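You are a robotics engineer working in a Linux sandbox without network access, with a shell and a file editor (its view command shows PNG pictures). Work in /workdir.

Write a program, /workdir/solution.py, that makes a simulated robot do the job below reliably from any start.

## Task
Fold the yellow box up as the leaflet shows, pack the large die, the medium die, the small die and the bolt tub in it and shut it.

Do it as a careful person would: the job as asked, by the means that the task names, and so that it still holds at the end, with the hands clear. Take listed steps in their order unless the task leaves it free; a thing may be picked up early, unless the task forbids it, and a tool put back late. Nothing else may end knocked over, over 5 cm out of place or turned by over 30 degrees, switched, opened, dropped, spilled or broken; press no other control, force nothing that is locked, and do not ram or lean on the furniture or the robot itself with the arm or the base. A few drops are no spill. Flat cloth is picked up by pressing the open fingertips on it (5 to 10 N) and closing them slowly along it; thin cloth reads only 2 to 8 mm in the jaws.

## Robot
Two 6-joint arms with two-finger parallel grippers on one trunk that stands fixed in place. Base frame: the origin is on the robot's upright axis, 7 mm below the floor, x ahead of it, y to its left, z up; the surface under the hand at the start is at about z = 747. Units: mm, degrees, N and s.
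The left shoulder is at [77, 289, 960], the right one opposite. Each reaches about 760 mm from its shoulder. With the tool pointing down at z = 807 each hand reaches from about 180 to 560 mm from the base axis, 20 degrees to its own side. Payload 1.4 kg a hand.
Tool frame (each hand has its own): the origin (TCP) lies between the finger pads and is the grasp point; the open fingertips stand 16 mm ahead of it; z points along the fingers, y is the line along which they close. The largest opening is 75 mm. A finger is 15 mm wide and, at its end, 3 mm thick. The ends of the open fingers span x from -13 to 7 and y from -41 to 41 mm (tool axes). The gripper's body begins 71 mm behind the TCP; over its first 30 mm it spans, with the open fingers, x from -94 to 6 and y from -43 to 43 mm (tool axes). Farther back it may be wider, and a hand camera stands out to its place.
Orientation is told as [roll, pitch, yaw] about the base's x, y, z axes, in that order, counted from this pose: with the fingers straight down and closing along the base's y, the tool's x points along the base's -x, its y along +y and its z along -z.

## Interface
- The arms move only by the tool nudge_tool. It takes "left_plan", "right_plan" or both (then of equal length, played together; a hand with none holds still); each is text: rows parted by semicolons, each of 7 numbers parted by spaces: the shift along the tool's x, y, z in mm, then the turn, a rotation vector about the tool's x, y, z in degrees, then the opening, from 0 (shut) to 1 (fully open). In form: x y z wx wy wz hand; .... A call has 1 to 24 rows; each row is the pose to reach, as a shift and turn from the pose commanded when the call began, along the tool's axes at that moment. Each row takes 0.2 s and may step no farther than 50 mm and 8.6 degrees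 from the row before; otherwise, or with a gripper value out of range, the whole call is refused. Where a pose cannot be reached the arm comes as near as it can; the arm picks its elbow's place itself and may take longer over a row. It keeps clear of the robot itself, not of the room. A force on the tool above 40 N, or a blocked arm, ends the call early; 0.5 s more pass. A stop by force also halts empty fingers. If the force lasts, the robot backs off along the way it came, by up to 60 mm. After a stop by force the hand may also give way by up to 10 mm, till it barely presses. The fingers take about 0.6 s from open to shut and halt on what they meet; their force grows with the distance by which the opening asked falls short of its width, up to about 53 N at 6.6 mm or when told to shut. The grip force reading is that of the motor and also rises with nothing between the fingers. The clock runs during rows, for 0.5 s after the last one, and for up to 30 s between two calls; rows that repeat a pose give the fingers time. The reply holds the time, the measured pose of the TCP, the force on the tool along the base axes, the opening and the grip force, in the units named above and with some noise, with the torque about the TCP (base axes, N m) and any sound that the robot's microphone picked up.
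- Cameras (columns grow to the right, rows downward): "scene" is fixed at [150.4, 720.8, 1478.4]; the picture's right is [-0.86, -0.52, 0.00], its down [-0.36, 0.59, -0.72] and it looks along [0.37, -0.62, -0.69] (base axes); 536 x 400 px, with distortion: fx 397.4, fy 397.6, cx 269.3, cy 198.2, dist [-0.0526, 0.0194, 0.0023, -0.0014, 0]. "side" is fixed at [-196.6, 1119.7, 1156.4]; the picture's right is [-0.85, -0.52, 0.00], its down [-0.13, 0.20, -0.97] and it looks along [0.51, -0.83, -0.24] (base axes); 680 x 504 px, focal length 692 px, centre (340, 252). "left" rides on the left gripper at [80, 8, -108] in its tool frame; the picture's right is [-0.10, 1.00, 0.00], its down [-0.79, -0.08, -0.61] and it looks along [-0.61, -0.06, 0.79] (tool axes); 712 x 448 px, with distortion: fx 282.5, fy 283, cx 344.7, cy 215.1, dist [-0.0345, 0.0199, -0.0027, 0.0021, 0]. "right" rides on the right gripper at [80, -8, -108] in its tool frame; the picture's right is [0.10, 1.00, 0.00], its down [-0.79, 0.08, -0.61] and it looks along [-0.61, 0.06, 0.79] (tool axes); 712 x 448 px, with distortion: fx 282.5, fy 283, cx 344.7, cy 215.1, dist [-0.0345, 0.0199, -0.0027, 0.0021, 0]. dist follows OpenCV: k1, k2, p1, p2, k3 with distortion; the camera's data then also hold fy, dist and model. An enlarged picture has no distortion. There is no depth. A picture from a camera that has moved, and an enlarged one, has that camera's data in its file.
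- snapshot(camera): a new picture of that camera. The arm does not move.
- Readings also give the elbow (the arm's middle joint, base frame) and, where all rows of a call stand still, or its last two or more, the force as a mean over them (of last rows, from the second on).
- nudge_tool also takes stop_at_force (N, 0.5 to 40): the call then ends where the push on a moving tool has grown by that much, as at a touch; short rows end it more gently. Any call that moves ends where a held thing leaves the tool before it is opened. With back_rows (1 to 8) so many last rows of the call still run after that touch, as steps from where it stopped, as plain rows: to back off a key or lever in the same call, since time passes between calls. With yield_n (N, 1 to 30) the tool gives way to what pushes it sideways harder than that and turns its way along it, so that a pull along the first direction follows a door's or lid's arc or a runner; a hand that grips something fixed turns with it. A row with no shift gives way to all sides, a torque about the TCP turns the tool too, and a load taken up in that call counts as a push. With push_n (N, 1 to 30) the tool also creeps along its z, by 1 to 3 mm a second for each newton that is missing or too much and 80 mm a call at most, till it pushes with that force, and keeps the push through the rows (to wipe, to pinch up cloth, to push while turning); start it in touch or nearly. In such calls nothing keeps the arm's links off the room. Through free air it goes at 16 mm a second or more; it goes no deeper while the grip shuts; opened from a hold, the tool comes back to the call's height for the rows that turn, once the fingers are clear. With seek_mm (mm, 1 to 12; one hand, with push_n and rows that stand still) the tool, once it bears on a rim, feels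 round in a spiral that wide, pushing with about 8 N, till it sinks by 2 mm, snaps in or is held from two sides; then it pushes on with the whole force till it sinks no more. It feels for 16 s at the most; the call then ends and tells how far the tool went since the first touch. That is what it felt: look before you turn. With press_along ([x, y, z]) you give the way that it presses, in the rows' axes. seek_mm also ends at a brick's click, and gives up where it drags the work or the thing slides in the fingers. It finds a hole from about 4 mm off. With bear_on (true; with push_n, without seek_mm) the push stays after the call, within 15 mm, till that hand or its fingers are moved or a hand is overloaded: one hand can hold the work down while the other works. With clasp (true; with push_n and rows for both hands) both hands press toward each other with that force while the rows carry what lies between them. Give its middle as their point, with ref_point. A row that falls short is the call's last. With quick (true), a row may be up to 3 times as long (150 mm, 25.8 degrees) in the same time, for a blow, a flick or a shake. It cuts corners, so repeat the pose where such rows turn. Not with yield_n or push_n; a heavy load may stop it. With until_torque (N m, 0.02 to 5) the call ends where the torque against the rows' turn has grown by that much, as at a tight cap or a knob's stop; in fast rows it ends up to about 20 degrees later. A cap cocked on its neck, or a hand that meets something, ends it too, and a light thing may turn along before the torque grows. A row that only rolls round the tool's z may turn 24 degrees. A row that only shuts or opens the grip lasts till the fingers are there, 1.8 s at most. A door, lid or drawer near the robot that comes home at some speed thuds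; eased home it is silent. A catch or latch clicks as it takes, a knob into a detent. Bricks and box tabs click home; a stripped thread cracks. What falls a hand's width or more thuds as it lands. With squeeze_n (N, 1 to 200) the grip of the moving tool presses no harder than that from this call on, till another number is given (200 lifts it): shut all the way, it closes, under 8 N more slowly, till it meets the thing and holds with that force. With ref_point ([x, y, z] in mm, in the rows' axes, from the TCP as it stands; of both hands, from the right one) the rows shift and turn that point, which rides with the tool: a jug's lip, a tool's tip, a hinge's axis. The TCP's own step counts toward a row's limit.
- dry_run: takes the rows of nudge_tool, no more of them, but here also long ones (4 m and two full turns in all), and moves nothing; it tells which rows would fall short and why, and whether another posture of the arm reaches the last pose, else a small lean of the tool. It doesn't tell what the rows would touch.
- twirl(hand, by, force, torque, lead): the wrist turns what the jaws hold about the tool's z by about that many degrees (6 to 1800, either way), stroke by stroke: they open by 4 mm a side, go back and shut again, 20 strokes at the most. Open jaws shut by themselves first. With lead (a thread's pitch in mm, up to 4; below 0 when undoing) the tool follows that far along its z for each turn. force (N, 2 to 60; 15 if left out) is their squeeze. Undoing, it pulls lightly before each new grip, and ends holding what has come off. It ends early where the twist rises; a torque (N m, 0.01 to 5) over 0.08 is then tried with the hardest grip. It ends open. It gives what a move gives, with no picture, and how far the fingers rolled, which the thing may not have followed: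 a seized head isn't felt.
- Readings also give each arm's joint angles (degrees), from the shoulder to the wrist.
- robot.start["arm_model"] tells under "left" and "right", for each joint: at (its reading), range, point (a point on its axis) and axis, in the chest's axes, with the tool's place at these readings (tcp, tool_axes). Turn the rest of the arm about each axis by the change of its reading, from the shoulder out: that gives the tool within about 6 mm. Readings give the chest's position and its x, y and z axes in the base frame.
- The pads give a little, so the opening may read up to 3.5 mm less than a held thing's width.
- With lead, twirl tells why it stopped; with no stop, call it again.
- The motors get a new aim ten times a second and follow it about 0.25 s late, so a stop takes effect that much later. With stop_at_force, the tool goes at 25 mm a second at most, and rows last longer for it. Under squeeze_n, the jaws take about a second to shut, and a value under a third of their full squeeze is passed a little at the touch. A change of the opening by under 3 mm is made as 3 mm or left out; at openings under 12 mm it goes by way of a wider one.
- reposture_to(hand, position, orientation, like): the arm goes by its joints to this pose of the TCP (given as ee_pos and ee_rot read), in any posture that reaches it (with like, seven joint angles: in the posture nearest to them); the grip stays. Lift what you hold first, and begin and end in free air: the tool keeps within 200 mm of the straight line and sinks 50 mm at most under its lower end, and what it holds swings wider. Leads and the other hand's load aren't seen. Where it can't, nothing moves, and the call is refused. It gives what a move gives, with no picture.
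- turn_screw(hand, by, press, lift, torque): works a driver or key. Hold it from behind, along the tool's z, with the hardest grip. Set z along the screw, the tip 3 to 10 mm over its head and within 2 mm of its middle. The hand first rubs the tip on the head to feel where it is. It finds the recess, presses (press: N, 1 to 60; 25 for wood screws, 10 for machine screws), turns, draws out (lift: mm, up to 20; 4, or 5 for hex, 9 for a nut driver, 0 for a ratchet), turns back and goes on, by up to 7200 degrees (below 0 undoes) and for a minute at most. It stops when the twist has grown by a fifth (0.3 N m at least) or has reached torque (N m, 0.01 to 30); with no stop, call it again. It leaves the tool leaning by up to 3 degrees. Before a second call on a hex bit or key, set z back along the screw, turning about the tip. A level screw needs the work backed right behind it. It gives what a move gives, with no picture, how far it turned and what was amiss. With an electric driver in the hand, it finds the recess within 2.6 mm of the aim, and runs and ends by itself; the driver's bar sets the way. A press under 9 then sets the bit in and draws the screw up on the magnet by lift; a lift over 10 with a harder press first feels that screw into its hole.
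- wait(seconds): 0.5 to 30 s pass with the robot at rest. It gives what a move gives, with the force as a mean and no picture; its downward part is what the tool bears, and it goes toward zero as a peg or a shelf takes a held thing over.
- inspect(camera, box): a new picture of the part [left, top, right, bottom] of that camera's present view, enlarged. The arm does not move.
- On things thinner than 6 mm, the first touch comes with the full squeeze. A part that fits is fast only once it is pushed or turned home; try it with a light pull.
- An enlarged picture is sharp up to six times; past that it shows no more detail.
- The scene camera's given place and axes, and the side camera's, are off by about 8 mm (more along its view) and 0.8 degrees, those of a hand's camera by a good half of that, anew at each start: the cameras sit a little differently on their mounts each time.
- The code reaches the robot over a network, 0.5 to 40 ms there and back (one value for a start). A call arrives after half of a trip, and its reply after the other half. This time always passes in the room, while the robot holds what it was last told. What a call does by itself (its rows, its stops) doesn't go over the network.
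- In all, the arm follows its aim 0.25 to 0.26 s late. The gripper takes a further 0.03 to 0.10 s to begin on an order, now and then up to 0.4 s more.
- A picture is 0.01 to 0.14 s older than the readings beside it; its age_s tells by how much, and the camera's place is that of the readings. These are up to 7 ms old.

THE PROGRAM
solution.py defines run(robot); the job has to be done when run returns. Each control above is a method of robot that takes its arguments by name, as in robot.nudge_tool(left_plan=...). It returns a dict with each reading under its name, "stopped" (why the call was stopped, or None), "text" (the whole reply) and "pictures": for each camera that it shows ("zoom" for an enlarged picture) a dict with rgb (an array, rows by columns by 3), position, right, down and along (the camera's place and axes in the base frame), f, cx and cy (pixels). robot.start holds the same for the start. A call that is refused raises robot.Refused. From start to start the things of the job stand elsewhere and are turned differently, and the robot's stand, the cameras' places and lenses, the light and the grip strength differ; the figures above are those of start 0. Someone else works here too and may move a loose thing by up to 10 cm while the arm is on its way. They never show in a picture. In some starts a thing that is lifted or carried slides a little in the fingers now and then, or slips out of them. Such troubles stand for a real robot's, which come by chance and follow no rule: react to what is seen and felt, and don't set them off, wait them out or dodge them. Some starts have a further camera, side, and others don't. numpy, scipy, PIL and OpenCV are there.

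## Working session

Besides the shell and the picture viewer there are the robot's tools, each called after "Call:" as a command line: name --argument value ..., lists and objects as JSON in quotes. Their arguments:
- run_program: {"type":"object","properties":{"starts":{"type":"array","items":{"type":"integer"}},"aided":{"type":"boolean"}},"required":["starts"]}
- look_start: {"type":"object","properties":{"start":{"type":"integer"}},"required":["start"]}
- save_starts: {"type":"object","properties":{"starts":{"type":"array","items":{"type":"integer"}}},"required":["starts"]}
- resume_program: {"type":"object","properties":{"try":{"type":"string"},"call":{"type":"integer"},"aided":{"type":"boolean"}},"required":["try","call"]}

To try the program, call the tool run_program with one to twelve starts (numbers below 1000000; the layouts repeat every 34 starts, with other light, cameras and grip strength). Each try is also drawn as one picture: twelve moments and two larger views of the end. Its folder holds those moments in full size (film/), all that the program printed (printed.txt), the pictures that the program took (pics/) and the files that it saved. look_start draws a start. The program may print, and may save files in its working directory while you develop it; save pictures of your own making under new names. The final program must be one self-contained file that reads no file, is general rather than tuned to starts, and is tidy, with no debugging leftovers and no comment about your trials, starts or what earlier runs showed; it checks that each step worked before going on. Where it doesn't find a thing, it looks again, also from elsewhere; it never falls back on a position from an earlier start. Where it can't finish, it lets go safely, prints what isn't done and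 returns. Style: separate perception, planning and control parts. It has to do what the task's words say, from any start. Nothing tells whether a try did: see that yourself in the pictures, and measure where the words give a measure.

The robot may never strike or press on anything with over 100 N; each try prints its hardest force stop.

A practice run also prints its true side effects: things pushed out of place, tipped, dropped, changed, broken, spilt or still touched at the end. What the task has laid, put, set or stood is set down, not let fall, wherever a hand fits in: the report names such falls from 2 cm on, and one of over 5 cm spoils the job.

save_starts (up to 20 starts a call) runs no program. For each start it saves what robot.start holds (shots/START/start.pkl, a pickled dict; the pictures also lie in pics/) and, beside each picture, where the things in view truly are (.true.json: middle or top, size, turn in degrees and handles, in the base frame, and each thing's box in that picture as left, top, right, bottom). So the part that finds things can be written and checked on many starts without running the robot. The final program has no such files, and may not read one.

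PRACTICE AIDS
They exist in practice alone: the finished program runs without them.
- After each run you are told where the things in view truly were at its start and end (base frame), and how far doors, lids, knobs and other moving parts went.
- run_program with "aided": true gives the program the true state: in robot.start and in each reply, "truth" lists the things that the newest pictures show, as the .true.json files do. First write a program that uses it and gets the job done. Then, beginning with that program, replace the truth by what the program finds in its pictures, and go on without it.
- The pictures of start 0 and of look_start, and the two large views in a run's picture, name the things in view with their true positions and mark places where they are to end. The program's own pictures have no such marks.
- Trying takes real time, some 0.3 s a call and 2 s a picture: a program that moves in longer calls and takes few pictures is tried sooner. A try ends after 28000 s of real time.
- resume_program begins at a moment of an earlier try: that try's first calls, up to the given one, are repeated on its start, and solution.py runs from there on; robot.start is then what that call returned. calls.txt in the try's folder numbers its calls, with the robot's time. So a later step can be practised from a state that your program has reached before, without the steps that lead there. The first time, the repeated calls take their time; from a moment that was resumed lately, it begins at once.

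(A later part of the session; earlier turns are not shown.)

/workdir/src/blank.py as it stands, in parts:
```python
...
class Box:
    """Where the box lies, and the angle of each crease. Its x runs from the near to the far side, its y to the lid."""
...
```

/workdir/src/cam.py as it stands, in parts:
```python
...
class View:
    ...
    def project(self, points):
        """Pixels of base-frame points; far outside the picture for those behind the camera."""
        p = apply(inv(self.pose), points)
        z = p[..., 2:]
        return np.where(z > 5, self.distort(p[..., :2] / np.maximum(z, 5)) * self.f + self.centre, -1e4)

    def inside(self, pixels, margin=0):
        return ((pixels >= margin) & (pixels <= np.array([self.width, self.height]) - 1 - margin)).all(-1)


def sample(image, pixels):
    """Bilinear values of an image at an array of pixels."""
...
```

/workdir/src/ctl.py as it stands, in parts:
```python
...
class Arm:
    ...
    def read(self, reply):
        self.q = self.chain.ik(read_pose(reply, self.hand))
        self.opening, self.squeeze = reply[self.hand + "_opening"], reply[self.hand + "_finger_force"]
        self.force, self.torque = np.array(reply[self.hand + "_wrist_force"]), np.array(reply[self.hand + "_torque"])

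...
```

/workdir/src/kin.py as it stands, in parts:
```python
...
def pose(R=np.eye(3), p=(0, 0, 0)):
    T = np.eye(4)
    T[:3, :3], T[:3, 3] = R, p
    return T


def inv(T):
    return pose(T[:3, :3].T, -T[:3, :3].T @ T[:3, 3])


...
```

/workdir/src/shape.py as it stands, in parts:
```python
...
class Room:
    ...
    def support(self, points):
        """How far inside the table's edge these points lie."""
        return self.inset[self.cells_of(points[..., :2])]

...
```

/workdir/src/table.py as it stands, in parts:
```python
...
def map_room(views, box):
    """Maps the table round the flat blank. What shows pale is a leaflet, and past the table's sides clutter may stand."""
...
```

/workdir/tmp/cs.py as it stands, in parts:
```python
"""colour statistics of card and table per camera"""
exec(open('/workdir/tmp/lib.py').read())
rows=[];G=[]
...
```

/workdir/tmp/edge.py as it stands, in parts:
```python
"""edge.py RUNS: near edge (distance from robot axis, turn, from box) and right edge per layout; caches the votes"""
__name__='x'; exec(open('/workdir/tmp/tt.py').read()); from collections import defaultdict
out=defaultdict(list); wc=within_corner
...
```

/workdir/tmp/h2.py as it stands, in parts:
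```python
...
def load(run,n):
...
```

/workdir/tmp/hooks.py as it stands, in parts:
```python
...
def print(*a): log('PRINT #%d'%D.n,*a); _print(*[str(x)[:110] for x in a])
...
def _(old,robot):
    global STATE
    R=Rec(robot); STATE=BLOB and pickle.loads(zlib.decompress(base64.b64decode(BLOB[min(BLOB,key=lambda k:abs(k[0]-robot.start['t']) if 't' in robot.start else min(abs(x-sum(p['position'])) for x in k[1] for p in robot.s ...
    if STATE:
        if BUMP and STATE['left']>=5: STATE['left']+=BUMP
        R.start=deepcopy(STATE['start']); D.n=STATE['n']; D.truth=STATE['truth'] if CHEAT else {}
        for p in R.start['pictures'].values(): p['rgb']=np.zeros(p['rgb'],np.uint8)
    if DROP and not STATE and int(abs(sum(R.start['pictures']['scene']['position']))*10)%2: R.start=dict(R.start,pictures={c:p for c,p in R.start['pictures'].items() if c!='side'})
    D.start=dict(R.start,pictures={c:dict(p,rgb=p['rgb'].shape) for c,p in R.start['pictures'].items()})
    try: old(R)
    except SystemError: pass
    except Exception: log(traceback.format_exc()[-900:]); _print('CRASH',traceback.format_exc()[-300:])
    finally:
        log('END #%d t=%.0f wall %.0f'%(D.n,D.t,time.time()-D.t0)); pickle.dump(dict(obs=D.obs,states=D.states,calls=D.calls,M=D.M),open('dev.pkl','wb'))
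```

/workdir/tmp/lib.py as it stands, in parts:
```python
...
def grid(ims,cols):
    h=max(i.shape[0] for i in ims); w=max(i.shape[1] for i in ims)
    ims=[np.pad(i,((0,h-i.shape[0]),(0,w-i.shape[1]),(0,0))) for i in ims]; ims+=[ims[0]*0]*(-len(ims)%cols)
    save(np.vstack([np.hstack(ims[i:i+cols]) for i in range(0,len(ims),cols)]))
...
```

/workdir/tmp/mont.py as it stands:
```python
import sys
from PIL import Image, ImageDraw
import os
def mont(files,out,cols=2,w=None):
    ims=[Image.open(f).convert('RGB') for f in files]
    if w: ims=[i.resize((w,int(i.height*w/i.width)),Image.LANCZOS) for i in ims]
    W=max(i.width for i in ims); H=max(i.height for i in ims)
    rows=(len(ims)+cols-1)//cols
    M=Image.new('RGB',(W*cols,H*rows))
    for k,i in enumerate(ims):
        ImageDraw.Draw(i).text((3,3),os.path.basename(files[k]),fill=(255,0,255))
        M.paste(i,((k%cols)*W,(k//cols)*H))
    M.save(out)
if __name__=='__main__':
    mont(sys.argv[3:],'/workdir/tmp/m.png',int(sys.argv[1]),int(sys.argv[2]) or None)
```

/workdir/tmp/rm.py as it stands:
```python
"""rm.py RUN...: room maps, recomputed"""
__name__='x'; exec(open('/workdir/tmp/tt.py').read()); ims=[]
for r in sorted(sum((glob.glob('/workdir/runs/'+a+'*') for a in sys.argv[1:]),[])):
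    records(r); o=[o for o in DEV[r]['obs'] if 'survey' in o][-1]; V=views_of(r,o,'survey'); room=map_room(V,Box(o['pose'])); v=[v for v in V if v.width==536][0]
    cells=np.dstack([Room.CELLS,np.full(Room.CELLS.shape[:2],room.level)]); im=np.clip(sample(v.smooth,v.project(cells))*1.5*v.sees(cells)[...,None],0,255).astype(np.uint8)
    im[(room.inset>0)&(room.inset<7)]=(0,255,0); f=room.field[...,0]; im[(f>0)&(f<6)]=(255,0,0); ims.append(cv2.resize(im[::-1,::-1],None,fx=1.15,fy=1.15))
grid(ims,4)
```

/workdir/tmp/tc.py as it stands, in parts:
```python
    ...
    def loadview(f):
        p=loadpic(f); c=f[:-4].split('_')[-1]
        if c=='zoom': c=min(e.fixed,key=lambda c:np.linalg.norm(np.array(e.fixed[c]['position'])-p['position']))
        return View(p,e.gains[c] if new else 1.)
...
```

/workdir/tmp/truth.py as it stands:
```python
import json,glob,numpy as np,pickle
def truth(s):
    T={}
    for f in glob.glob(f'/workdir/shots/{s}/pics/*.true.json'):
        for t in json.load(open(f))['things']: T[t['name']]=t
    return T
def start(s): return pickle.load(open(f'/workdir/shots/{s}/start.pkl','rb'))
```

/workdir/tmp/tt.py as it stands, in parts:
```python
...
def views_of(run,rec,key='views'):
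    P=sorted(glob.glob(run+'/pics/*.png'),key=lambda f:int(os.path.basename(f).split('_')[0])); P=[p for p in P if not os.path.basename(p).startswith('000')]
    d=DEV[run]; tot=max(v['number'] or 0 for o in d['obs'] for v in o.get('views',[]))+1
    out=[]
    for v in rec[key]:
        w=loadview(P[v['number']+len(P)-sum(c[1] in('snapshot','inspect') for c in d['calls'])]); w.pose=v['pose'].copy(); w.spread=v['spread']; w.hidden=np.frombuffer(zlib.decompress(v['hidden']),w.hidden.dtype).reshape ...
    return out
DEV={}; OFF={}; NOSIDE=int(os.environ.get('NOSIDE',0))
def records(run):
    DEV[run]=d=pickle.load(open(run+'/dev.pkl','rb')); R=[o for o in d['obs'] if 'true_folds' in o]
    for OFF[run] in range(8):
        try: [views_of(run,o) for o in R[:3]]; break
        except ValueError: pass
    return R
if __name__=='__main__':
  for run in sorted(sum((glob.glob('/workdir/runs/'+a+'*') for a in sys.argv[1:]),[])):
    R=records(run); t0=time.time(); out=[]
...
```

Call:
run_program --starts '[640,642,634,660]' --aided true

```text
start 640: the program ran to its end; ended at 79 s after 60 calls; force stops 0; side effects: none; picture: runs/159_start640/film.png
truly, at the start (base frame, mm): yellow box middle [526.0, 179.0, 741.0], turned 41.0 degrees; large die middle [613.0, -53.0, 756.0], turned -25.0 degrees; yellow box inside top [525.0, 180.0, 743.0], turned 41.0 degrees; medium die middle [535.0, -61.0, 755.0], turned 155.0 degrees; small die middle [538.0, -178.0, 754.0], turned -81.0 degrees; bolt tub middle [649.0, -158.0, 755.0], turned -115.0 degrees; yellow box left back ear middle [380.0, 179.0, 741.0], turned to 0.0 degrees (shut 90.0, open 0.0); yellow box left side middle [442.0, 107.0, 741.0], turned to 0.0 degrees (shut 90.0, open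 0.0); yellow box left lid wing middle [326.0, 257.0, 741.0], turned to 0.0 degrees (shut 90.0, open 0.0); yellow box back wall middle [463.0, 252.0, 741.0], turned to -0.0 degrees (shut 90.0, open 0.0); yellow box lid middle [404.0, 320.0, 741.0], turned to -0.0 degrees (shut 90.0, open 0.0); yellow box left front ear middle [506.0, 33.0, 741.0], turned to -0.0 degrees (shut 90.0, open 0.0); yellow box lid flap middle [348.0, 385.0, 741.0], turned to 0.0 degrees (shut 90.0, open 0.0); yellow box front wall middle [588.0, 107.0, 741.0], turned to -0.0 degrees (shut 90.0, open 0.0); yellow box wall top middle [606.0, 86.0, 741.0], turned to -0.0 degrees (shut 90.0, open 0.0); yellow box right back ear middle [547.0, 323.0, 741.0], turned to 0.0 degrees (shut 90.0, open 0.0)
truly, at the end (base frame, mm): yellow box middle [526.0, 179.0, 741.0], turned 41.0 degrees; large die middle [613.0, -53.0, 756.0], turned -25.0 degrees; yellow box inside top [525.0, 180.0, 743.0], turned 41.0 degrees; medium die middle [535.0, -61.0, 755.0], turned 155.0 degrees; small die middle [538.0, -178.0, 754.0], turned -81.0 degrees; bolt tub middle [649.0, -158.0, 755.0], turned -115.0 degrees; yellow box left front ear middle [506.0, 33.0, 741.0], turned to -0.0 degrees (shut 90.0, open 0.0); yellow box lid flap middle [348.0, 385.0, 741.0], turned to 0.0 degrees (shut 90.0, open 0.0); yellow box inner wall middle [624.0, 66.0, 741.0], turned to -0.0 degrees (shut 90.0, open 0.0); yellow box lid middle [404.0, 320.0, 741.0], turned to -0.0 degrees (shut 90.0, open 0.0); yellow box left lid wing middle [326.0, 257.0, 741.0], turned to 0.0 degrees (shut 90.0, open 0.0); yellow box left side middle [442.0, 107.0, 741.0], turned to 0.0 degrees (shut 90.0, open 0.0); yellow box wall top middle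 [606.0, 86.0, 741.0], turned to -0.0 degrees (shut 90.0, open 0.0); yellow box front wall middle [588.0, 107.0, 741.0], turned to -0.0 degrees (shut 90.0, open 0.0); yellow box right lid wing middle [478.0, 388.0, 741.0], turned to 0.0 degrees (shut 90.0, open 0.0); yellow box back wall middle [463.0, 252.0, 741.0], turned to -0.0 degrees (shut 90.0, open 0.0)
truly, parts that move: yellow box left back ear turns from 90 (shut) to 0 (open) degrees: 0 at the start, 0 to 0 on the way, 0 at the end; yellow box left side turns from 90 (shut) to 0 (open) degrees: 0 at the start, 0 to 0 on the way, 0 at the end; yellow box left lid wing turns from 90 (shut) to 0 (open) degrees: 0 at the start, 0 to 0 on the way, 0 at the end; yellow box back wall turns from 90 (shut) to 0 (open) degrees: -0 at the start, -0 to -0 on the way, -0 at the end; yellow box lid turns from 90 (shut) to 0 (open) degrees: -0 at the start, -0 to -0 on the way, -0 at the end; yellow box left front ear turns from 90 (shut) to 0 (open) degrees: -0 at the start, -0 to -0 on the way, -0 at the end; yellow box lid flap turns from 90 (shut) to 0 (open) degrees: 0 at the start, 0 to 0 on the way, 0 at the end; yellow box front wall turns from 90 (shut) to 0 (open) degrees: -0 at the start, -0 to -0 on the way, -0 at the end

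start 642: the program ran to its end; ended at 84 s after 60 calls; force stops 0; side effects: none; picture: runs/159_start642/film.png
truly, at the start (base frame, mm): yellow box middle [488.0, 130.0, 736.0], turned -17.0 degrees; large die middle [714.0, -158.0, 751.0], turned -37.0 degrees; yellow box inside top [489.0, 131.0, 738.0], turned -17.0 degrees; medium die middle [484.0, -130.0, 750.0], turned 119.0 degrees; small die middle [469.0, -244.0, 749.0], turned 165.0 degrees; bolt tub middle [647.0, -46.0, 750.0], turned 62.0 degrees; yellow box left side middle [383.0, 163.0, 736.0], turned to -0.0 degrees (shut 90.0, open 0.0); yellow box left front ear middle [354.0, 70.0, 736.0], turned to -0.0 degrees (shut 90.0, open 0.0); yellow box left back ear middle [411.0, 254.0, 736.0], turned to 0.0 degrees (shut 90.0, open 0.0); yellow box front wall middle [459.0, 38.0, 736.0], turned to -0.0 degrees (shut 90.0, open 0.0); yellow box wall top middle [451.0, 12.0, 736.0], turned to -0.0 degrees (shut 90.0, open 0.0); yellow box back wall middle [517.0, 221.0, 736.0], turned to -0.0 degrees (shut 90.0, open 0.0); yellow box inner wall middle [443.0, -13.0, 736.0], turned to 0.0 degrees (shut 90.0, open 0.0); yellow box left lid wing middle [449.0, 340.0, 736.0], turned to 0.0 degrees (shut 90.0, open 0.0); yellow box right side middle [594.0, 97.0, 736.0], turned to 0.0 degrees (shut 90.0, open 0.0); yellow box lid middle [544.0, 308.0, 736.0], turned to 0.0 degrees (shut 90.0, open 0.0)
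truly, at the end (base frame, mm): yellow box middle [488.0, 130.0, 736.0], turned -17.0 degrees; large die middle [714.0, -158.0, 751.0], turned -37.0 degrees; yellow box inside top [489.0, 131.0, 738.0], turned -17.0 degrees; medium die middle [484.0, -130.0, 750.0], turned 119.0 degrees; small die middle [469.0, -244.0, 749.0], turned 165.0 degrees; bolt tub middle [647.0, -46.0, 750.0], turned 62.0 degrees; yellow box inner wall middle [443.0, -13.0, 736.0], turned to 0.0 degrees (shut 90.0, open 0.0); yellow box right front ear middle [564.0, 4.0, 736.0], turned to -0.0 degrees (shut 90.0, open 0.0); yellow box wall top middle [451.0, 12.0, 736.0], turned to -0.0 degrees (shut 90.0, open 0.0); yellow box front wall middle [459.0, 38.0, 736.0], turned to -0.0 degrees (shut 90.0, open 0.0); yellow box right side middle [594.0, 97.0, 736.0], turned to 0.0 degrees (shut 90.0, open 0.0); yellow box left front ear middle [354.0, 70.0, 736.0], turned to -0.0 degrees (shut 90.0, open 0.0); yellow box left lid wing middle [449.0, 340.0, 736.0], turned to 0.0 degrees (shut 90.0, open 0.0); yellow box left back ear middle [411.0, 254.0, 736.0], turned to 0.0 degrees (shut 90.0, open 0.0); yellow box left side middle [383.0, 163.0, 736.0], turned to -0.0 degrees (shut 90.0, open 0.0); yellow box right back ear middle [622.0, 188.0, 736.0], turned to 0.0 degrees (shut 90.0, open 0.0)
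truly, parts that move: yellow box left side turns from 90 (shut) to 0 (open) degrees: -0 at the start, -0 to -0 on the way, -0 at the end; yellow box left front ear turns from 90 (shut) to 0 (open) degrees: -0 at the start, -0 to -0 on the way, -0 at the end; yellow box left back ear turns from 90 (shut) to 0 (open) degrees: 0 at the start, 0 to 0 on the way, 0 at the end; yellow box front wall turns from 90 (shut) to 0 (open) degrees: -0 at the start, -0 to -0 on the way, -0 at the end; yellow box wall top turns from 90 (shut) to 0 (open) degrees: -0 at the start, -0 to -0 on the way, -0 at the end; yellow box back wall turns from 90 (shut) to 0 (open) degrees: -0 at the start, -0 to -0 on the way, -0 at the end; yellow box inner wall turns from 90 (shut) to 0 (open) degrees: 0 at the start, 0 to 0 on the way, 0 at the end; yellow box left lid wing turns from 90 (shut) to 0 (open) degrees: 0 at the start, 0 to 0 on the way, 0 at the end

start 634: the program ran to its end; ended at 86 s after 60 calls; force stops 0; side effects: none; picture: runs/159_start634/film.png
truly, at the start (base frame, mm): yellow box middle [458.0, 153.0, 739.0], turned 13.0 degrees; large die middle [408.0, -153.0, 754.0], turned -39.0 degrees; yellow box inside top [458.0, 154.0, 741.0], turned 13.0 degrees; medium die middle [317.0, -71.0, 753.0], turned -149.0 degrees; small die middle [611.0, -111.0, 752.0], turned 111.0 degrees; bolt tub middle [477.0, -81.0, 753.0], turned -51.0 degrees; yellow box left side middle [350.0, 127.0, 739.0], turned to 0.0 degrees (shut 90.0, open 0.0); yellow box left front ear middle [373.0, 32.0, 739.0], turned to -0.0 degrees (shut 90.0, open 0.0); yellow box left back ear middle [329.0, 220.0, 739.0], turned to 0.0 degrees (shut 90.0, open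 0.0); yellow box front wall middle [480.0, 59.0, 739.0], turned to -0.0 degrees (shut 90.0, open 0.0); yellow box back wall middle [436.0, 246.0, 739.0], turned to -0.0 degrees (shut 90.0, open 0.0); yellow box wall top middle [486.0, 33.0, 739.0], turned to -0.0 degrees (shut 90.0, open 0.0); yellow box inner wall middle [493.0, 7.0, 739.0], turned to 0.0 degrees (shut 90.0, open 0.0); yellow box left lid wing middle [317.0, 314.0, 739.0], turned to 0.0 degrees (shut 90.0, open 0.0); yellow box lid middle [415.0, 334.0, 739.0], turned to -0.0 degrees (shut 90.0, open 0.0); yellow box right side middle [566.0, 178.0, 739.0], turned to 0.0 degrees (shut 90.0, open 0.0)
truly, at the end (base frame, mm): yellow box middle [458.0, 153.0, 739.0], turned 13.0 degrees; large die middle [408.0, -153.0, 754.0], turned -39.0 degrees; yellow box inside top [458.0, 154.0, 741.0], turned 13.0 degrees; medium die middle [317.0, -71.0, 753.0], turned -149.0 degrees; small die middle [611.0, -111.0, 752.0], turned 111.0 degrees; bolt tub middle [477.0, -81.0, 753.0], turned -51.0 degrees; yellow box inner wall middle [493.0, 7.0, 739.0], turned to 0.0 degrees (shut 90.0, open 0.0); yellow box wall top middle [486.0, 33.0, 739.0], turned to -0.0 degrees (shut 90.0, open 0.0); yellow box front wall middle [480.0, 59.0, 739.0], turned to -0.0 degrees (shut 90.0, open 0.0); yellow box left front ear middle [373.0, 32.0, 739.0], turned to -0.0 degrees (shut 90.0, open 0.0); yellow box left lid wing middle [317.0, 314.0, 739.0], turned to 0.0 degrees (shut 90.0, open 0.0); yellow box right front ear middle [588.0, 83.0, 739.0], turned to -0.0 degrees (shut 90.0, open 0.0); yellow box lid flap middle [395.0, 418.0, 739.0], turned to 0.0 degrees (shut 90.0, open 0.0); yellow box lid middle [415.0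, 334.0, 739.0], turned to -0.0 degrees (shut 90.0, open 0.0); yellow box left side middle [350.0, 127.0, 739.0], turned to 0.0 degrees (shut 90.0, open 0.0); yellow box left back ear middle [329.0, 220.0, 739.0], turned to 0.0 degrees (shut 90.0, open 0.0)
truly, parts that move: yellow box left side turns from 90 (shut) to 0 (open) degrees: 0 at the start, 0 to 0 on the way, 0 at the end; yellow box left front ear turns from 90 (shut) to 0 (open) degrees: -0 at the start, -0 to -0 on the way, -0 at the end; yellow box left back ear turns from 90 (shut) to 0 (open) degrees: 0 at the start, 0 to 0 on the way, 0 at the end; yellow box front wall turns from 90 (shut) to 0 (open) degrees: -0 at the start, -0 to -0 on the way, -0 at the end; yellow box back wall turns from 90 (shut) to 0 (open) degrees: -0 at the start, -0 to -0 on the way, -0 at the end; yellow box wall top turns from 90 (shut) to 0 (open) degrees: -0 at the start, -0 to -0 on the way, -0 at the end; yellow box inner wall turns from 90 (shut) to 0 (open) degrees: 0 at the start, 0 to 0 on the way, 0 at the end; yellow box left lid wing turns from 90 (shut) to 0 (open) degrees: 0 at the start, 0 to 0 on the way, 0 at the end

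start 660: the program ran to its end; ended at 97 s after 64 calls; force stops 0; side effects: none; picture: runs/159_start660/film.png
truly, at the start (base frame, mm): yellow box middle [510.0, 215.0, 741.0], turned 10.0 degrees; large die middle [585.0, -47.0, 756.0], turned -90.0 degrees; yellow box inside top [509.0, 217.0, 742.0], turned 10.0 degrees; medium die middle [713.0, -37.0, 754.0], turned 5.0 degrees; small die middle [416.0, -11.0, 753.0], turned 124.0 degrees; bolt tub middle [679.0, -103.0, 755.0], turned -176.0 degrees; yellow box left side middle [400.0, 196.0, 741.0], turned to 0.0 degrees (shut 90.0, open 0.0); yellow box left front ear middle [417.0, 100.0, 741.0], turned to -0.0 degrees (shut 90.0, open 0.0); yellow box left back ear middle [384.0, 290.0, 741.0], turned to 0.0 degrees (shut 90.0, open 0.0); yellow box front wall middle [526.0, 121.0, 741.0], turned to -0.0 degrees (shut 90.0, open 0.0); yellow box wall top middle [530.0, 94.0, 741.0], turned to -0.0 degrees (shut 90.0, open 0.0); yellow box back wall middle [493.0, 309.0, 741.0], turned to -0.0 degrees (shut 90.0, open 0.0); yellow box inner wall middle [535.0, 67.0, 741.0], turned to 0.0 degrees (shut 90.0, open 0.0); yellow box left lid wing middle [379.0, 384.0, 741.0], turned to 0.0 degrees (shut 90.0, open 0.0); yellow box lid middle [478.0, 399.0, 741.0], turned to -0.0 degrees (shut 90.0, open 0.0); yellow box right side middle [619.0, 234.0, 741.0], turned to 0.0 degrees (shut 90.0, open 0.0)
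truly, at the end (base frame, mm): yellow box middle [510.0, 215.0, 741.0], turned 10.0 degrees; large die middle [585.0, -47.0, 756.0], turned -90.0 degrees; yellow box inside top [509.0, 217.0, 742.0], turned 10.0 degrees; medium die middle [713.0, -37.0, 754.0], turned 5.0 degrees; small die middle [416.0, -11.0, 753.0], turned 124.0 degrees; bolt tub middle [679.0, -103.0, 755.0], turned -176.0 degrees; yellow box left front ear middle [417.0, 100.0, 741.0], turned to -0.0 degrees (shut 90.0, open 0.0); yellow box inner wall middle [535.0, 67.0, 741.0], turned to 0.0 degrees (shut 90.0, open 0.0); yellow box wall top middle [530.0, 94.0, 741.0], turned to -0.0 degrees (shut 90.0, open 0.0); yellow box left side middle [400.0, 196.0, 741.0], turned to 0.0 degrees (shut 90.0, open 0.0); yellow box front wall middle [526.0, 121.0, 741.0], turned to -0.0 degrees (shut 90.0, open 0.0); yellow box left lid wing middle [379.0, 384.0, 741.0], turned to 0.0 degrees (shut 90.0, open 0.0); yellow box left back ear middle [384.0, 290.0, 741.0], turned to 0.0 degrees (shut 90.0, open 0.0); yellow box right front ear middle [635.0, 138.0, 741.0], turned to -0.0 degrees (shut 90.0, open 0.0); yellow box lid middle [478.0, 399.0, 741.0], turned to -0.0 degrees (shut 90.0, open 0.0); yellow box lid flap middle [463.0, 483.0, 741.0], turned to 0.0 degrees (shut 90.0, open 0.0)
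truly, parts that move: yellow box left side turns from 90 (shut) to 0 (open) degrees: 0 at the start, 0 to 0 on the way, 0 at the end; yellow box left front ear turns from 90 (shut) to 0 (open) degrees: -0 at the start, -0 to -0 on the way, -0 at the end; yellow box left back ear turns from 90 (shut) to 0 (open) degrees: 0 at the start, 0 to 0 on the way, 0 at the end; yellow box front wall turns from 90 (shut) to 0 (open) degrees: -0 at the start, -0 to -0 on the way, -0 at the end; yellow box wall top turns from 90 (shut) to 0 (open) degrees: -0 at the start, -0 to -0 on the way, -0 at the end; yellow box back wall turns from 90 (shut) to 0 (open) degrees: -0 at the start, -0 to -0 on the way, -0 at the end; yellow box inner wall turns from 90 (shut) to 0 (open) degrees: 0 at the start, 0 to 0 on the way, 0 at the end; yellow box left lid wing turns from 90 (shut) to 0 (open) degrees: 0 at the start, 0 to 0 on the way, 0 at the end
```

```bash
cd /workdir; python tmp/rm.py 159; tail -n 3 runs/159*/dev.txt | cut -c1-200
```

```text
==> runs/159_start634/dev.txt <==
   find#60 4 ['l3', 'm2', 's2', 'b2']
survey #60 t=86 wall 99 14 rms [1.2 0.7 0.8 0.2 0.1 0.1] ['scene', 'side'] [460.7 157.8 734.9] 14
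END #60 t=86 wall 100

==> runs/159_start640/dev.txt <==
   find#60 4 ['l1', 'm0', 's0', 'b0']
survey #60 t=79 wall 93 14 rms [0.9 1.1 1.1 0.1 0.1 0.1] ['scene', 'side'] [520.1 182.4 737.3] 41
END #60 t=79 wall 93

==> runs/159_start642/dev.txt <==
   find#60 4 ['m2', 's3', 'l2', 'b2']
survey #60 t=84 wall 103 14 rms [0.8 1.  1.1 0.2 0.1 0.1] ['scene', 'side'] [493.4 126.2 731.4] -18
END #60 t=84 wall 104

==> runs/159_start660/dev.txt <==
   find#64 6 ['l2', 's1', 'm1', 'b2']
survey #64 t=96 wall 108 14 rms [0.7 1.  0.9 0.2 0.2 0.1] ['scene', 'side'] [515.3 216.1 737.6] 9
END #64 t=96 wall 108
```

View /workdir/tmp/m.png

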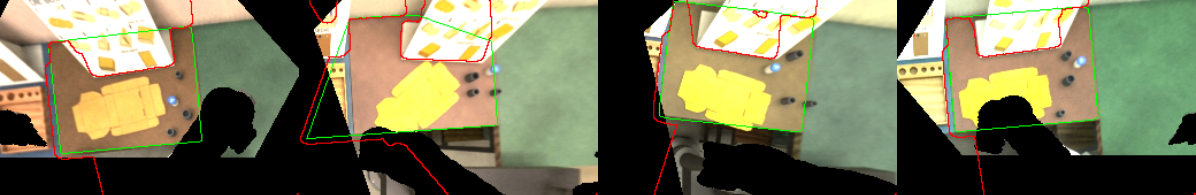

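```bash
cd /workdir; cat > tmp/ov.py <<'E'
"""ov.py FINALRUN DEVRUN from step count: top-down rectified scene zooms with the table outline"""
__name__='x'; exec(open('/workdir/tmp/tt.py').read())
r='/workdir/runs/'+sys.argv[2]; records(r); o=[o for o in DEV[r]['obs'] if 'survey' in o][-1]; V=views_of(r,o,'survey'); room=map_room(V,Box(o['pose']))
sc=[v for v in V if v.width==536][0]; s0=loadview(r+'/pics/000_scene.png'); corr=sc.pose@inv(s0.pose)
F=[f for f in sorted(glob.glob('/workdir/runs/'+sys.argv[1]+'/pics/*.png')) if ('zoom' in f or 'scene' in f) and np.allclose(json.load(open(f[:-4]+'.json')).get('position',[0,0,0]),s0.pose[:3,3],atol=1)]
print(len(F),[os.path.basename(f)[:3] for f in F]); a,b,c=map(int,sys.argv[3:6]); ims=[]
X,Y=np.meshgrid(np.arange(680,200,-2.),np.arange(480,-160,-2.),indexing='ij'); P=np.dstack([X,Y,X*0+room.level]); S=room.support(P.reshape(-1,3)).reshape(X.shape)
for f in F[a::b][:c]:
    v=loadview(f); v.pose=corr@v.pose; p=v.project(P); im=(sample(v.rgb,p)*v.inside(p)[...,None]).astype(np.uint8); im[np.abs(S)<3]=(0,255,0); im[np.abs(S-58)<1.5]=(0,255,255)
    im=np.ascontiguousarray(im); cv2.putText(im,os.path.basename(f)[:3],(3,18),0,.6,(255,255,255),2); ims.append(im)
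grid(ims,4)
E
python tmp/ov.py 158_start642 159_start642 4 5 16
```

```text
58 ['000', '059', '060', '064', '073', '099', '103', '123', '126', '146', '150', '168', '171', '196', '217', '230', '243', '258', '272', '284', '298', '311', '321', '328', '343', '352', '365', '372', '381', '387', '409', '418', '432', '439', '450', '459', '467', '476', '485', '494', '503', '539', '558', '568', '571', '622', '640', '653', '664', '677', '684', '697', '704', '708', '719', '722', '731', '734']
```

View /workdir/tmp/m.png

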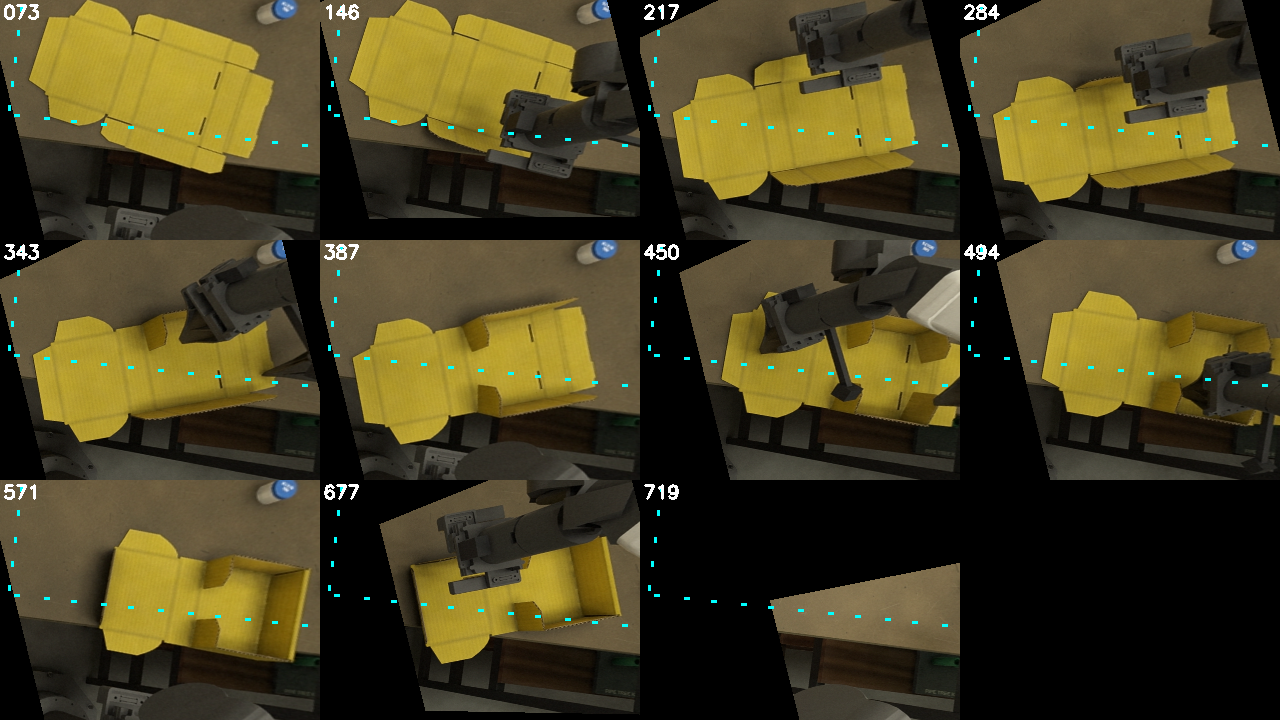

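```bash
cd /workdir; cat src/folding.py
```

```text
PRESS = 24.0
ROLLED = 32.0
LEVER_STAGES = [(-13, (-3, -9)), (-8, (-1, -11)), (-4, (1, -12.5)), (-1, (2, -14))]
ROLL_STAGES = [(48, -15, (-3, -9)), (62, -13, (1, -12)), (78, -5, (2, -15)), (90, -1, (3, -15))]


def span(length, foothold, angle, lean):
    """Jaw width that holds a panel at an angle while the inner fingertip stands at the foothold inside its crease."""
    if angle <= 90 + lean:
        return foothold * cosd(lean) + length * cosd(angle - lean) + CARD / 2
    return foothold * cosd(lean) - (foothold * sind(lean) * sind(angle - 90 - lean) - CARD / 2) / cosd(angle - 90 - lean)


def leaning(arm, waypoint, lean):
    """The waypoint for a lean, or for a lesser one where the arm's reach is short."""
    return min((waypoint(lean * share) for share in np.linspace(1, 0.5, 9)), key=lambda step: max(arm.solve(step.T)[1], 2))


def nip_rim(rig, arm, hinge, foothold, closed):
    """Takes a flat panel between the fingertips, the outer one against its rim. Gives the hand's lean.

    The outer tip is set on the table, the hand rolls till the inner one bears, and the jaws close as the outer one is unloaded."""
    def rolled(lean, width, over=0.0, press=PRESS, **more):
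        return hinge.step((-foothold, max(CARD, -width * sind(lean)) - CARD / 2 + over), lean, width, -1, (0, -press), **more)

    def inner_share():
        force = hinge.frame[:3, :3].T @ arm.force
        return 0.5 + (hinge.frame[:3, 1] @ arm.torque * 1000 + TIP[2] * force[0]) / max(force[2], 8) / arm.opening

    width = closed + 6
    rig.go({arm: rolled(-7, width, 10, 0)}, 120)
    rig.settle(arm, tolerance=2, rounds=2)
    rig.go({arm: [rolled(-7, width, -1, 0), rolled(-7, width, 0, 0.7 * PRESS, bearing=1), rolled(-5, width, bearing=0)]}, 25)
    for lean in np.arange(-4.5, 2, 0.45):
        if inner_share() > 0.3:
            break
        rig.go({arm: rolled(lean, width, bearing=0)})
    rig.go({arm: [rolled(np.interp(k, [3, 13], [lean - 0.45, lean + 0.35]), np.interp(k, [0, 6], [width, closed]),
                         jaws=closed - 14, bearing=0) for k in range(14)]}, squeeze_n=13)
    lean += 0.35
    for _ in range(4):
        if arm.opening > closed - 2:
            lean += 0.25
            rig.go({arm: [rolled(lean, closed, jaws=closed - 14, bearing=0)] * 2})
    return lean


def bend(bench, way, goal):
    """Bends a panel up with one hand: one fingertip pins the card inside the crease, the other draws the rim up and over."""
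    rig, arm, hinge = bench.rig, way.arm, way.hinge.on(bench.box)
    length, angle = LENGTHS[hinge.name], max(bench.box.folds[hinge.name], 0)
    rim, rise, foothold = length * cosd(angle) + CARD / 2, length * sind(angle), foothold_for(hinge.name, angle)
    lean, width = np.interp(angle, [FLAT, 20, 60, 90], [-1, 1, 2, 15]), min(JAWS, foothold + rim + 12)

    def stand(lean, width, height=CARD / 2, press=PRESS, **more):
        press *= np.interp(lean, (22, 35), (1, 0.86))
        return leaning(arm, lambda lean: hinge.step((-foothold, height), lean, width, -1, (0, -press), **more), lean)

    bench.travel(arm, stand(lean, width, rise + 30).T, width)
    if angle < FLAT:
        lean = nip_rim(rig, arm, hinge, foothold, foothold + rim)
        foothold = np.clip(arm.opening + 3 - rim, 8, foothold)
    else:
        rig.go({arm: stand(lean, width, max(9, rise + 4), 0)}, 120)
        rig.settle(arm, tolerance=2, rounds=2)
        rig.go({arm: [stand(lean, width, 7, 0), stand(lean, width, -2, 0, speed=25), stand(lean, width, -1, speed=25)]}, 70)
        rig.go({arm: [stand(lean - 0.3, width - less, jaws=max(0, foothold + rim - 14), bearing=-0.3) for less in (2, 4, 6, 7, 7, 7)]},
               squeeze_n=13)
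    bite, least, path = max(CARD / 2, length * sind(angle - lean) - foothold * sind(lean)), 0, []
    for lean in np.linspace(lean, way.lean, 8)[1:]:
        lifted = (bite + foothold * sind(lean)) / length
        least = max(0, span(length, foothold, min(goal, 168), lean))
        width = max(least, span(length, foothold, lean + (np.degrees(np.arcsin(lifted)) if lifted < 0.85 else 90), lean))
        path.append(stand(lean, width, jaws=max(least - 4 * (lifted < 0.7), width - 10), speed=18 if angle + lean < 18 else None))
    if lifted > 0.7:
        path += [stand(lean, narrower) for narrower in np.linspace(width, least, 6)[1:]]
    arm.gauge()
    rig.go({arm: path}, 60)
    reached = goal if lifted > 0.7 else lean + np.degrees(np.arcsin(lifted))
    if reached > 175 and arm.opening < least + 12 and foothold > length + 3:
        rig.go({arm: [stand(20, 18), stand(6, 18, bearing=0), stand(6, 18, bearing=0), stand(25, 18)]}, 70)
        lean = 25
    easing = [stand(lean, wider, press=press, jaws=wider + 3)
              for wider, press in zip(np.linspace(arm.opening, 72, 6), np.linspace(PRESS, 0, 6))]
    rig.go({arm: easing + [stand(lean, JAWS, 20, 0), stand(0, JAWS, length + 15, 0)]}, 90, squeeze_n=200)
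    bench.box = bench.box.folded({hinge.name: max(angle, springs_back_to(reached))})
    bench.observe([arm], {hinge.name: (angle - 10, 110)})
    if bench.box.folds[hinge.name] < min(angle + 3, STEEP):
        way.cost += 2


def turn_ear(bench, way, name):
    """Takes an ear by its faces and turns it in against its wall."""
    rig, arm, box = bench.rig, way.arm, bench.box
    start, side = box.folds[name], box.folds[PANELS[name][0]]
    heading = start + way.lead

    def grip(angle):
        return box.pose @ ear_grip(name, np.interp(angle, [start, start + 50], [side, 89]), angle, heading, way.flip)

    width = 30 + way.lead / 3
    bench.travel(arm, above(grip(start), 36), width)
    rig.settle(arm, tolerance=2)
    rig.go({arm: grip(start)}, 50)
    rig.go({arm: [Step(grip(heading), 4), Step(grip(heading), 0), grip(heading), grip(heading)]}, 40, squeeze_n=20)
    if arm.opening < CARD / 3:
        raise Hindered(f"the {name} is not in the hand")
    rest = max(heading, min(way.goal, springs_back_to(way.goal) + 16))
    rig.go({arm: [grip(angle) for angle in np.linspace(heading, way.goal, 14)[1:]]}, 100)
    rig.go({arm: [grip(angle) for angle in np.linspace(way.goal, rest, 6)[1:]]
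            + [Step(grip(rest), wider) for wider in (10, 20, 30)] + [above(grip(rest), 45)]}, 90, squeeze_n=200)
    expected = springs_back_to(way.goal) - 8
    bench.box = box.folded({name: expected})
    bench.observe([arm], {name: (expected - 22, expected + 18)})


def on_inner_wall(front, top, inner, along):
    """A place on the inner wall, so far from its crease, seen from the front wall's crease."""
    return WALL * ray(front) + TOP * ray(front + top) + along * ray(front + top + inner)


def raise_front(bench, way, delays):
    """A finger pad takes the front wall up against the ears.

    A rim that lies flat is held by pushing hard at it. That push has to fade before the creases yield, or the inner wall's
    would break first; it is kept up a little longer at each try."""
    rig, arm, hinge = bench.rig, way.arm, way.hinge.on(bench.box)
    rim = on_inner_wall(*(bench.box.folds[name] for name in ("front", "top", "inner")), INNER)
    flat = rim[1] < 10
    reach, start = np.linalg.norm(rim), 0 if flat else np.degrees(np.arctan2(rim[1], rim[0]))
    bite = CARD / 2 if flat else np.interp(rim[1], (10, 14, 22, 38), (10, 14, 15, 24))
    clear, longer = 10 + bite / 3, next(delays, 16) if flat else 0

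    def at_rim(angle, off=(0, 0), push=0.0, lift=0.0):
        risen = np.interp(angle, [np.clip(start, 45, 70), 86], [0, 1])
        place = (reach - 20 * risen) * ray(angle) + off - (1 - risen) * bite * ray(76)
        return hinge.step(place, -10 if flat else -15, 24, 1, lift * ray(angle + 90) - push * ray(angle))

    bench.travel(arm, at_rim(start, (clear, 40)).T, 24)
    rig.go({arm: at_rim(start, (clear, 8 if flat else bite + 4))}, 70)
    rig.settle(arm, tolerance=2.5, rounds=2)
    pressing = [((7, 0), 0, -6), ((0, 0), 18, -6), ((0, 0), 18, -14)] if flat else [((0, 0), 5, -1)]
    rig.go({arm: [at_rim(start, *step) for step in [((clear, 0),), *pressing]]}, 25)
    pushes = (18, 11, 7, 1) if flat else (6, 4, 1, 1)
    rig.go({arm: [at_rim(angle, push=np.interp(angle, (12 + longer, 32 + longer, 60, 86), pushes), lift=min((angle - start) / 14, 3.3))
                  for angle in np.linspace(start, 94, 10)]}, 30)
    rig.go({arm: [at_rim(84, lift=2), hinge.step((60, 90), -12, 24, 1), hinge.step((75, 115), -12, 24, 1)]}, 70)
    bench.box = bench.box.folded({"front": 44})
    bench.observe([arm], {"front": (-3, 65), "top": (-5, 80)})
    way.cost += 1


def crease_top(bench, way):
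    """Breaks the crease at the top of the raised front wall: one fingertip holds the wall down, the other draws the rim up."""
    rig, arm, hinge, start = bench.rig, way.arm, way.hinge.on(bench.box), bench.box.folds["front"]

    def holding(front, lean, width, press=0.0, over=0.0):
        return hinge.step(35 * ray(front) + [0, CARD + over], lean, width, -1, (0, -press))

    bench.travel(arm, holding(start, -10, 66, over=66).T, 66)
    rig.settle(arm, tolerance=2.5, rounds=2)
    rig.go({arm: holding(start, -10, 66, over=6)}, 70)
    creasing = np.linspace((start, -10, 40, 3), (22, 3, 13, 14), 9)
    rig.go({arm: [holding(*stage) for stage in [creasing[0], *creasing, creasing[-1]]]}, 30, squeeze_n=15)
    bench.note("creased", arm)
    rig.go({arm: [holding(*stage) for stage in np.linspace(creasing[-1], (55, -10, 16, 0), 5)]
            + [holding(45, -10, width) for width in (26, 38, 50)] + [holding(45, -10, 50, over=70)]}, 60, squeeze_n=200)
    bench.box = bench.box.folded({"front": 35, "top": 28, "inner": 2})
    bench.observe([arm], {"front": (5, 70), "top": (0, 70)})
    way.cost += 2


def on_face(hinge, folds, along, lean, width, force=(0, 0), off=(0, 0)):
    """The waypoint with the inner fingertip on the inner wall, at these angles of the front wall's three creases."""
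    return hinge.step(on_inner_wall(*folds, along) - CARD * ray(sum(folds) + 90) + off, lean, width, -1, force)


def lay_over(bench, arm, hinge, start):
    """One fingertip pushes the front wall upright and its inner wall on over the ears.

    It presses near the crease, so that the wall's top folds first, and draws outward, so that the wall does not jam the ears.
    The hand comes upright meanwhile, so that neither fingertip strikes the table when the wall gives."""
    along, lean = (np.interp(sum(start[1:]), [35, 55, 60, 66], values) for values in ([21, 30, 30, 38], [-25, -15, -15, -15]))
    rig, clear, width = bench.rig, 18 * ray(sum(start) - 90), along + 17
    bench.travel(arm, on_face(hinge, start, along, lean, width, off=clear + [14, 36]).T, width)
    rig.go({arm: on_face(hinge, start, along, lean, width, off=clear)}, 70)
    rig.settle(arm, tolerance=2)
    rising = zip(np.linspace(start, np.maximum(start + [0, 4, 2], (88, 30, 4)), 6), np.linspace(lean, -15, 6), np.linspace(0, 4, 6))
    rig.go({arm: [on_face(hinge, folds, along, lean, width, push * ray(sum(folds) + 90)) for folds, lean, push in rising]}, 45)
    folding = [on_face(hinge, (90, top, np.clip(start[2], 8, 98 - top)), along, lean, width, force) for top, lean, force in ROLL_STAGES
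               if top > min(start[1] + 8, 70)]
    if folding[:-2]:
        rig.go({arm: folding[:-2]}, 35)
    bear_down(rig, arm, hinge, folding[-2:])
    for along, lever in ((along, 33), (33, 36)):
        if is_on_inner_wall(hinge, arm, ROLLED):
            bench.note("stuck", arm)
            press_farther(rig, arm, hinge, along, lever)


def is_on_inner_wall(hinge, arm, least_height):
    outward, height = hinge.place_of(arm, -1)[0]
    return outward < -TOP and height > least_height


def bear_down(rig, arm, hinge, steps):
    """Presses harder step by step, and no harder than it takes to make the inner wall give."""
    with suppress(Hindered):
        for step in steps:
            if is_on_inner_wall(hinge, arm, ROLLED - 10):
                rig.go({arm: step}, 35)


def press_farther(rig, arm, hinge, along, lever):
    """Where the inner wall has stayed level: eases off, which frees the ears under it, and presses farther from its crease."""
    rig.go({arm: [on_face(hinge, (90, 90, 0), along, -12, along + 17), on_face(hinge, (90, 83, 0), lever, -15, lever + 17, (-4, 0))]}, 35)
    bear_down(rig, arm, hinge, [on_face(hinge, (90, 90, 8), lever, lean, lever + 17, force) for lean, force in LEVER_STAGES])


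def lay_over_again(bench, arm, hinge, start):
    """Where the inner wall is bent over already, the outer finger stands the front wall up before the inner one presses."""
    def behind(front, width=JAWS, push=0.0):
        return hinge.step(38 * ray(front) + CARD / 2 * ray(front - 90), -22, width, 1, push * ray(front + 90))

    rig, outside = bench.rig, hinge.hand(WALL * ray(start[0]) + [9, -10], -22, JAWS / 2)
    bench.travel(arm, above(outside, 50), JAWS)
    rig.settle(arm, tolerance=2)
    rig.go({arm: [outside] + [behind(front, push=push) for front, push in np.linspace((start[0], 0), (90, 7), 4)]}, 45)
    if hinge.place_of(arm, 1)[0][1] < WALL:
        rig.go({arm: [behind(90, 42, 7), on_face(hinge, (90, 92, 45), 33, 0, 38, (-2, -9))]}, 30)


def roll_front(bench, way):
    """Rolls the inner wall down over the ears and locks its tabs in the floor."""
    rig, arm, hinge = bench.rig, way.arm, way.hinge.on(bench.box)
    top = min(0.92 * bench.box.folds["roll"], 50)
    start = np.array([bench.box.folds["front"], top, bench.box.folds["roll"] - top])
    rig.heard = ""
    (lay_over if sum(start[1:]) < 115 else lay_over_again)(bench, arm, hinge, start)
    bench.note("rolling", arm)
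    if (hinge.place_of(arm, -1)[0] < (0, ROLLED)).all():
        lock_tabs(bench, arm, hinge)
    else:
        rig.go({arm: [arm.pose, hinge.step((0, 80), -10, 50), hinge.step((40, 115), 0, 50)]}, 50)
    bench.observe([arm], {} if rig.clicked else {"front": (0, 92), "top": (0, 185)})


def lock_tabs(bench, arm, hinge):
    """Pinches the double wall with the hand leaning out and rolls it upright, so that the inner pad drives the tabs home."""
    def astride(lean, width, down=0):
        return leaning(arm, lambda lean: hinge.step((20 * sind(lean) - TOP / 2, 16), lean, width, force=(0, -down)), lean)

    rig = bench.rig
    rig.go({arm: astride(-10, 28 if hinge.place_of(arm, 1)[0][1] > 8 else arm.opening)}, 30)
    for more in (0, 0, 0, 3, 3, 6, 6, 9, 9, 3, 0):
        last, more = rig.clicked, more * (not rig.clicked)
        rig.go({arm: astride(-16 - more, 28 + more)}, 40)
        rig.set_grip({arm: 0})
        rig.go({arm: [astride(lean, 0, 10 + more) for lean in (-8, -8, -3, -3, 3 + more, 3 + more)]}, 30)
        bench.note("pinched", arm)
        missed = not 2 * CARD < arm.opening < INNER / 2
        rig.go({arm: [astride(0, 0, 3), astride(0, 13, 3), astride(0, 26)]}, 40)
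        if last or missed:
            break
    rig.go({arm: [astride(0, 32), above(astride(0, 32).T, 70)]}, 60)
    if not missed:
        bench.box = bench.box.folded(dict.fromkeys(LOCKED, 90))


def lift_lid(bench, way, goal=62.0):
    """Takes the flap by its faces and lifts the lid and the back wall off the table."""
    rig, arm, box = bench.rig, way.arm, bench.box
    start, rest, grip = box.folds["back"], springs_back_to(goal), partial(flap_grip, way.hinge, way.lean, box)
    bench.travel(arm, grip(start, 60), 30)
    rig.settle(arm, tolerance=2)
    rig.go({arm: grip(start)}, 50)
    rig.set_grip({arm: 0}, squeeze_n=25)
    rig.go({arm: [grip(back) for back in np.linspace(start, goal, 8)[1:]]}, 80)
    bench.note("lifted", arm)
    rig.go({arm: [grip(back) for back in np.linspace(goal, rest, 4)[1:]]
            + [Step(grip(rest), width) for width in (10, 20, 30)] + [grip(rest, 70)]}, 80, squeeze_n=200)
    bench.box = box.folded({"back": rest - 8})
    bench.observe([arm], {"back": (0, 60), "lid": (-15, 45), "flap": (20, 90)})


def on_lid(hinge, back, lid, along, lean=-40, force=(0, 0)):
    """The waypoint with shut fingers on the lid's outer face, so far from its crease."""
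    return hinge.step(under_lid(back, lid, along), lean, 4, -1, force, jaws=0)


def raise_back_wall(bench, way, goal):
    """Shut fingers behind the lid push till the back wall stands. Gives their path, the lid's angle and their place on it."""
    hinge, back, lid = way.hinge.on(bench.box), bench.box.folds["back"], bench.box.folds["lid"]
    along, give = (108, 25) if lid < 22 else (25, 4)
    touch = under_lid(back, lid, along)
    outside = np.array([max(under_lid(back, lid, LID)[0], touch[0]) + 30, touch[1] - 6])
    bench.travel(way.arm, hinge.hand(outside + [10, 50], -40), 0)
    arc = [on_lid(hinge, back + share * (goal - back), lid + share * give, along) for share in np.linspace(0, 1, 8)]
    bench.rig.go({way.arm: [hinge.hand(outside, -40)] + arc}, 60)
    return arc, lid + give, along


def push_lid_up(bench, way):
    """Creases the back wall, so that the lid stays up."""
    arc = raise_back_wall(bench, way, 85)[0]
    bench.note("pushed", way.arm)
    bench.rig.go({way.arm: arc[:1:-1] + [way.hinge.on(bench.box).hand(under_lid(35, 0, LID + 25), -40)]}, 90)
    bench.box = bench.box.folded({"back": 35, "lid": 7})
    bench.observe([way.arm], {"back": (10, 80), "lid": (-15, 45)})


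def relocate(bench, way, target):
    """Carries the box by a wall."""
    rig, arm, start = bench.rig, way.arm, bench.box.pose
    hold, hover = way.keys
    bench.make_way(arm, np.array([start @ hold, target @ hold]))
    bench.travel(arm, start @ hover, way.opening)
    rig.settle(arm, tolerance=2)
    rig.go({arm: start @ hold}, 60)
    rig.set_grip({arm: 0}, squeeze_n=28)
    rig.go({arm: [above(blend(start, target, share) @ hold, 7) for share in np.linspace(0, 1, 5)]}, 70, squeeze_n=200)
    rig.settle(arm, tolerance=3)
    bench.box = bench.box.moved(target)
    rig.go({arm: [Step(target @ hold, speed=30)] + [Step(target @ hold, way.opening)] * 3 + [target @ hover]}, 80)
    bench.observe([arm], {})
```

```bash
cd /workdir; cat > tmp/pv.py <<'E'
"""pv.py RUN from to width cols [filter]"""
exec(open('/workdir/tmp/lib.py').read())
r,a,b,w,c=sys.argv[1],*map(int,sys.argv[2:6]); ims=[]
for f in sorted(glob.glob(f'/workdir/runs/{r}/pics/*.png'),key=lambda f:int(os.path.basename(f).split('_')[0])):
    n=os.path.basename(f)[:-4]
    if a<=int(n.split('_')[0])<=b and (len(sys.argv)<7 or any(x in n for x in sys.argv[6].split(','))):
        im=np.array(Image.open(f).convert('RGB')); im=cv2.resize(im,(w,w*3//4 if 'zoom' in n else w*im.shape[0]//im.shape[1]),interpolation=cv2.INTER_AREA); cv2.putText(im,n,(3,16),0,.5,(255,255,255),2); ims.append(im)
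grid(ims,c)
E
python tmp/pv.py 158_start642 660 722 255 5; sed -n '660,722p' runs/158_start642/calls.txt | awk '{printf "%s %s %s; ",$1,$2,substr($4,1,3)}'
```

```text
660 1396.1 ins; 661 1396.1 ins; 662 1403.7 nud; 663 1403.7 sna; 664 1403.7 sna; 665 1411.4 nud; 666 1412.1 nud; 667 1412.1 sna; 668 1417.5 nud; 669 1418.2 nud; 670 1423.9 nud; 671 1423.9 sna; 672 1423.9 ins; 673 1424.0 ins; 674 1433.8 nud; 675 1433.8 sna; 676 1433.8 sna; 677 1437.5 nud; 678 1439.6 nud; 679 1440.9 nud; 680 1443.1 nud; 
```

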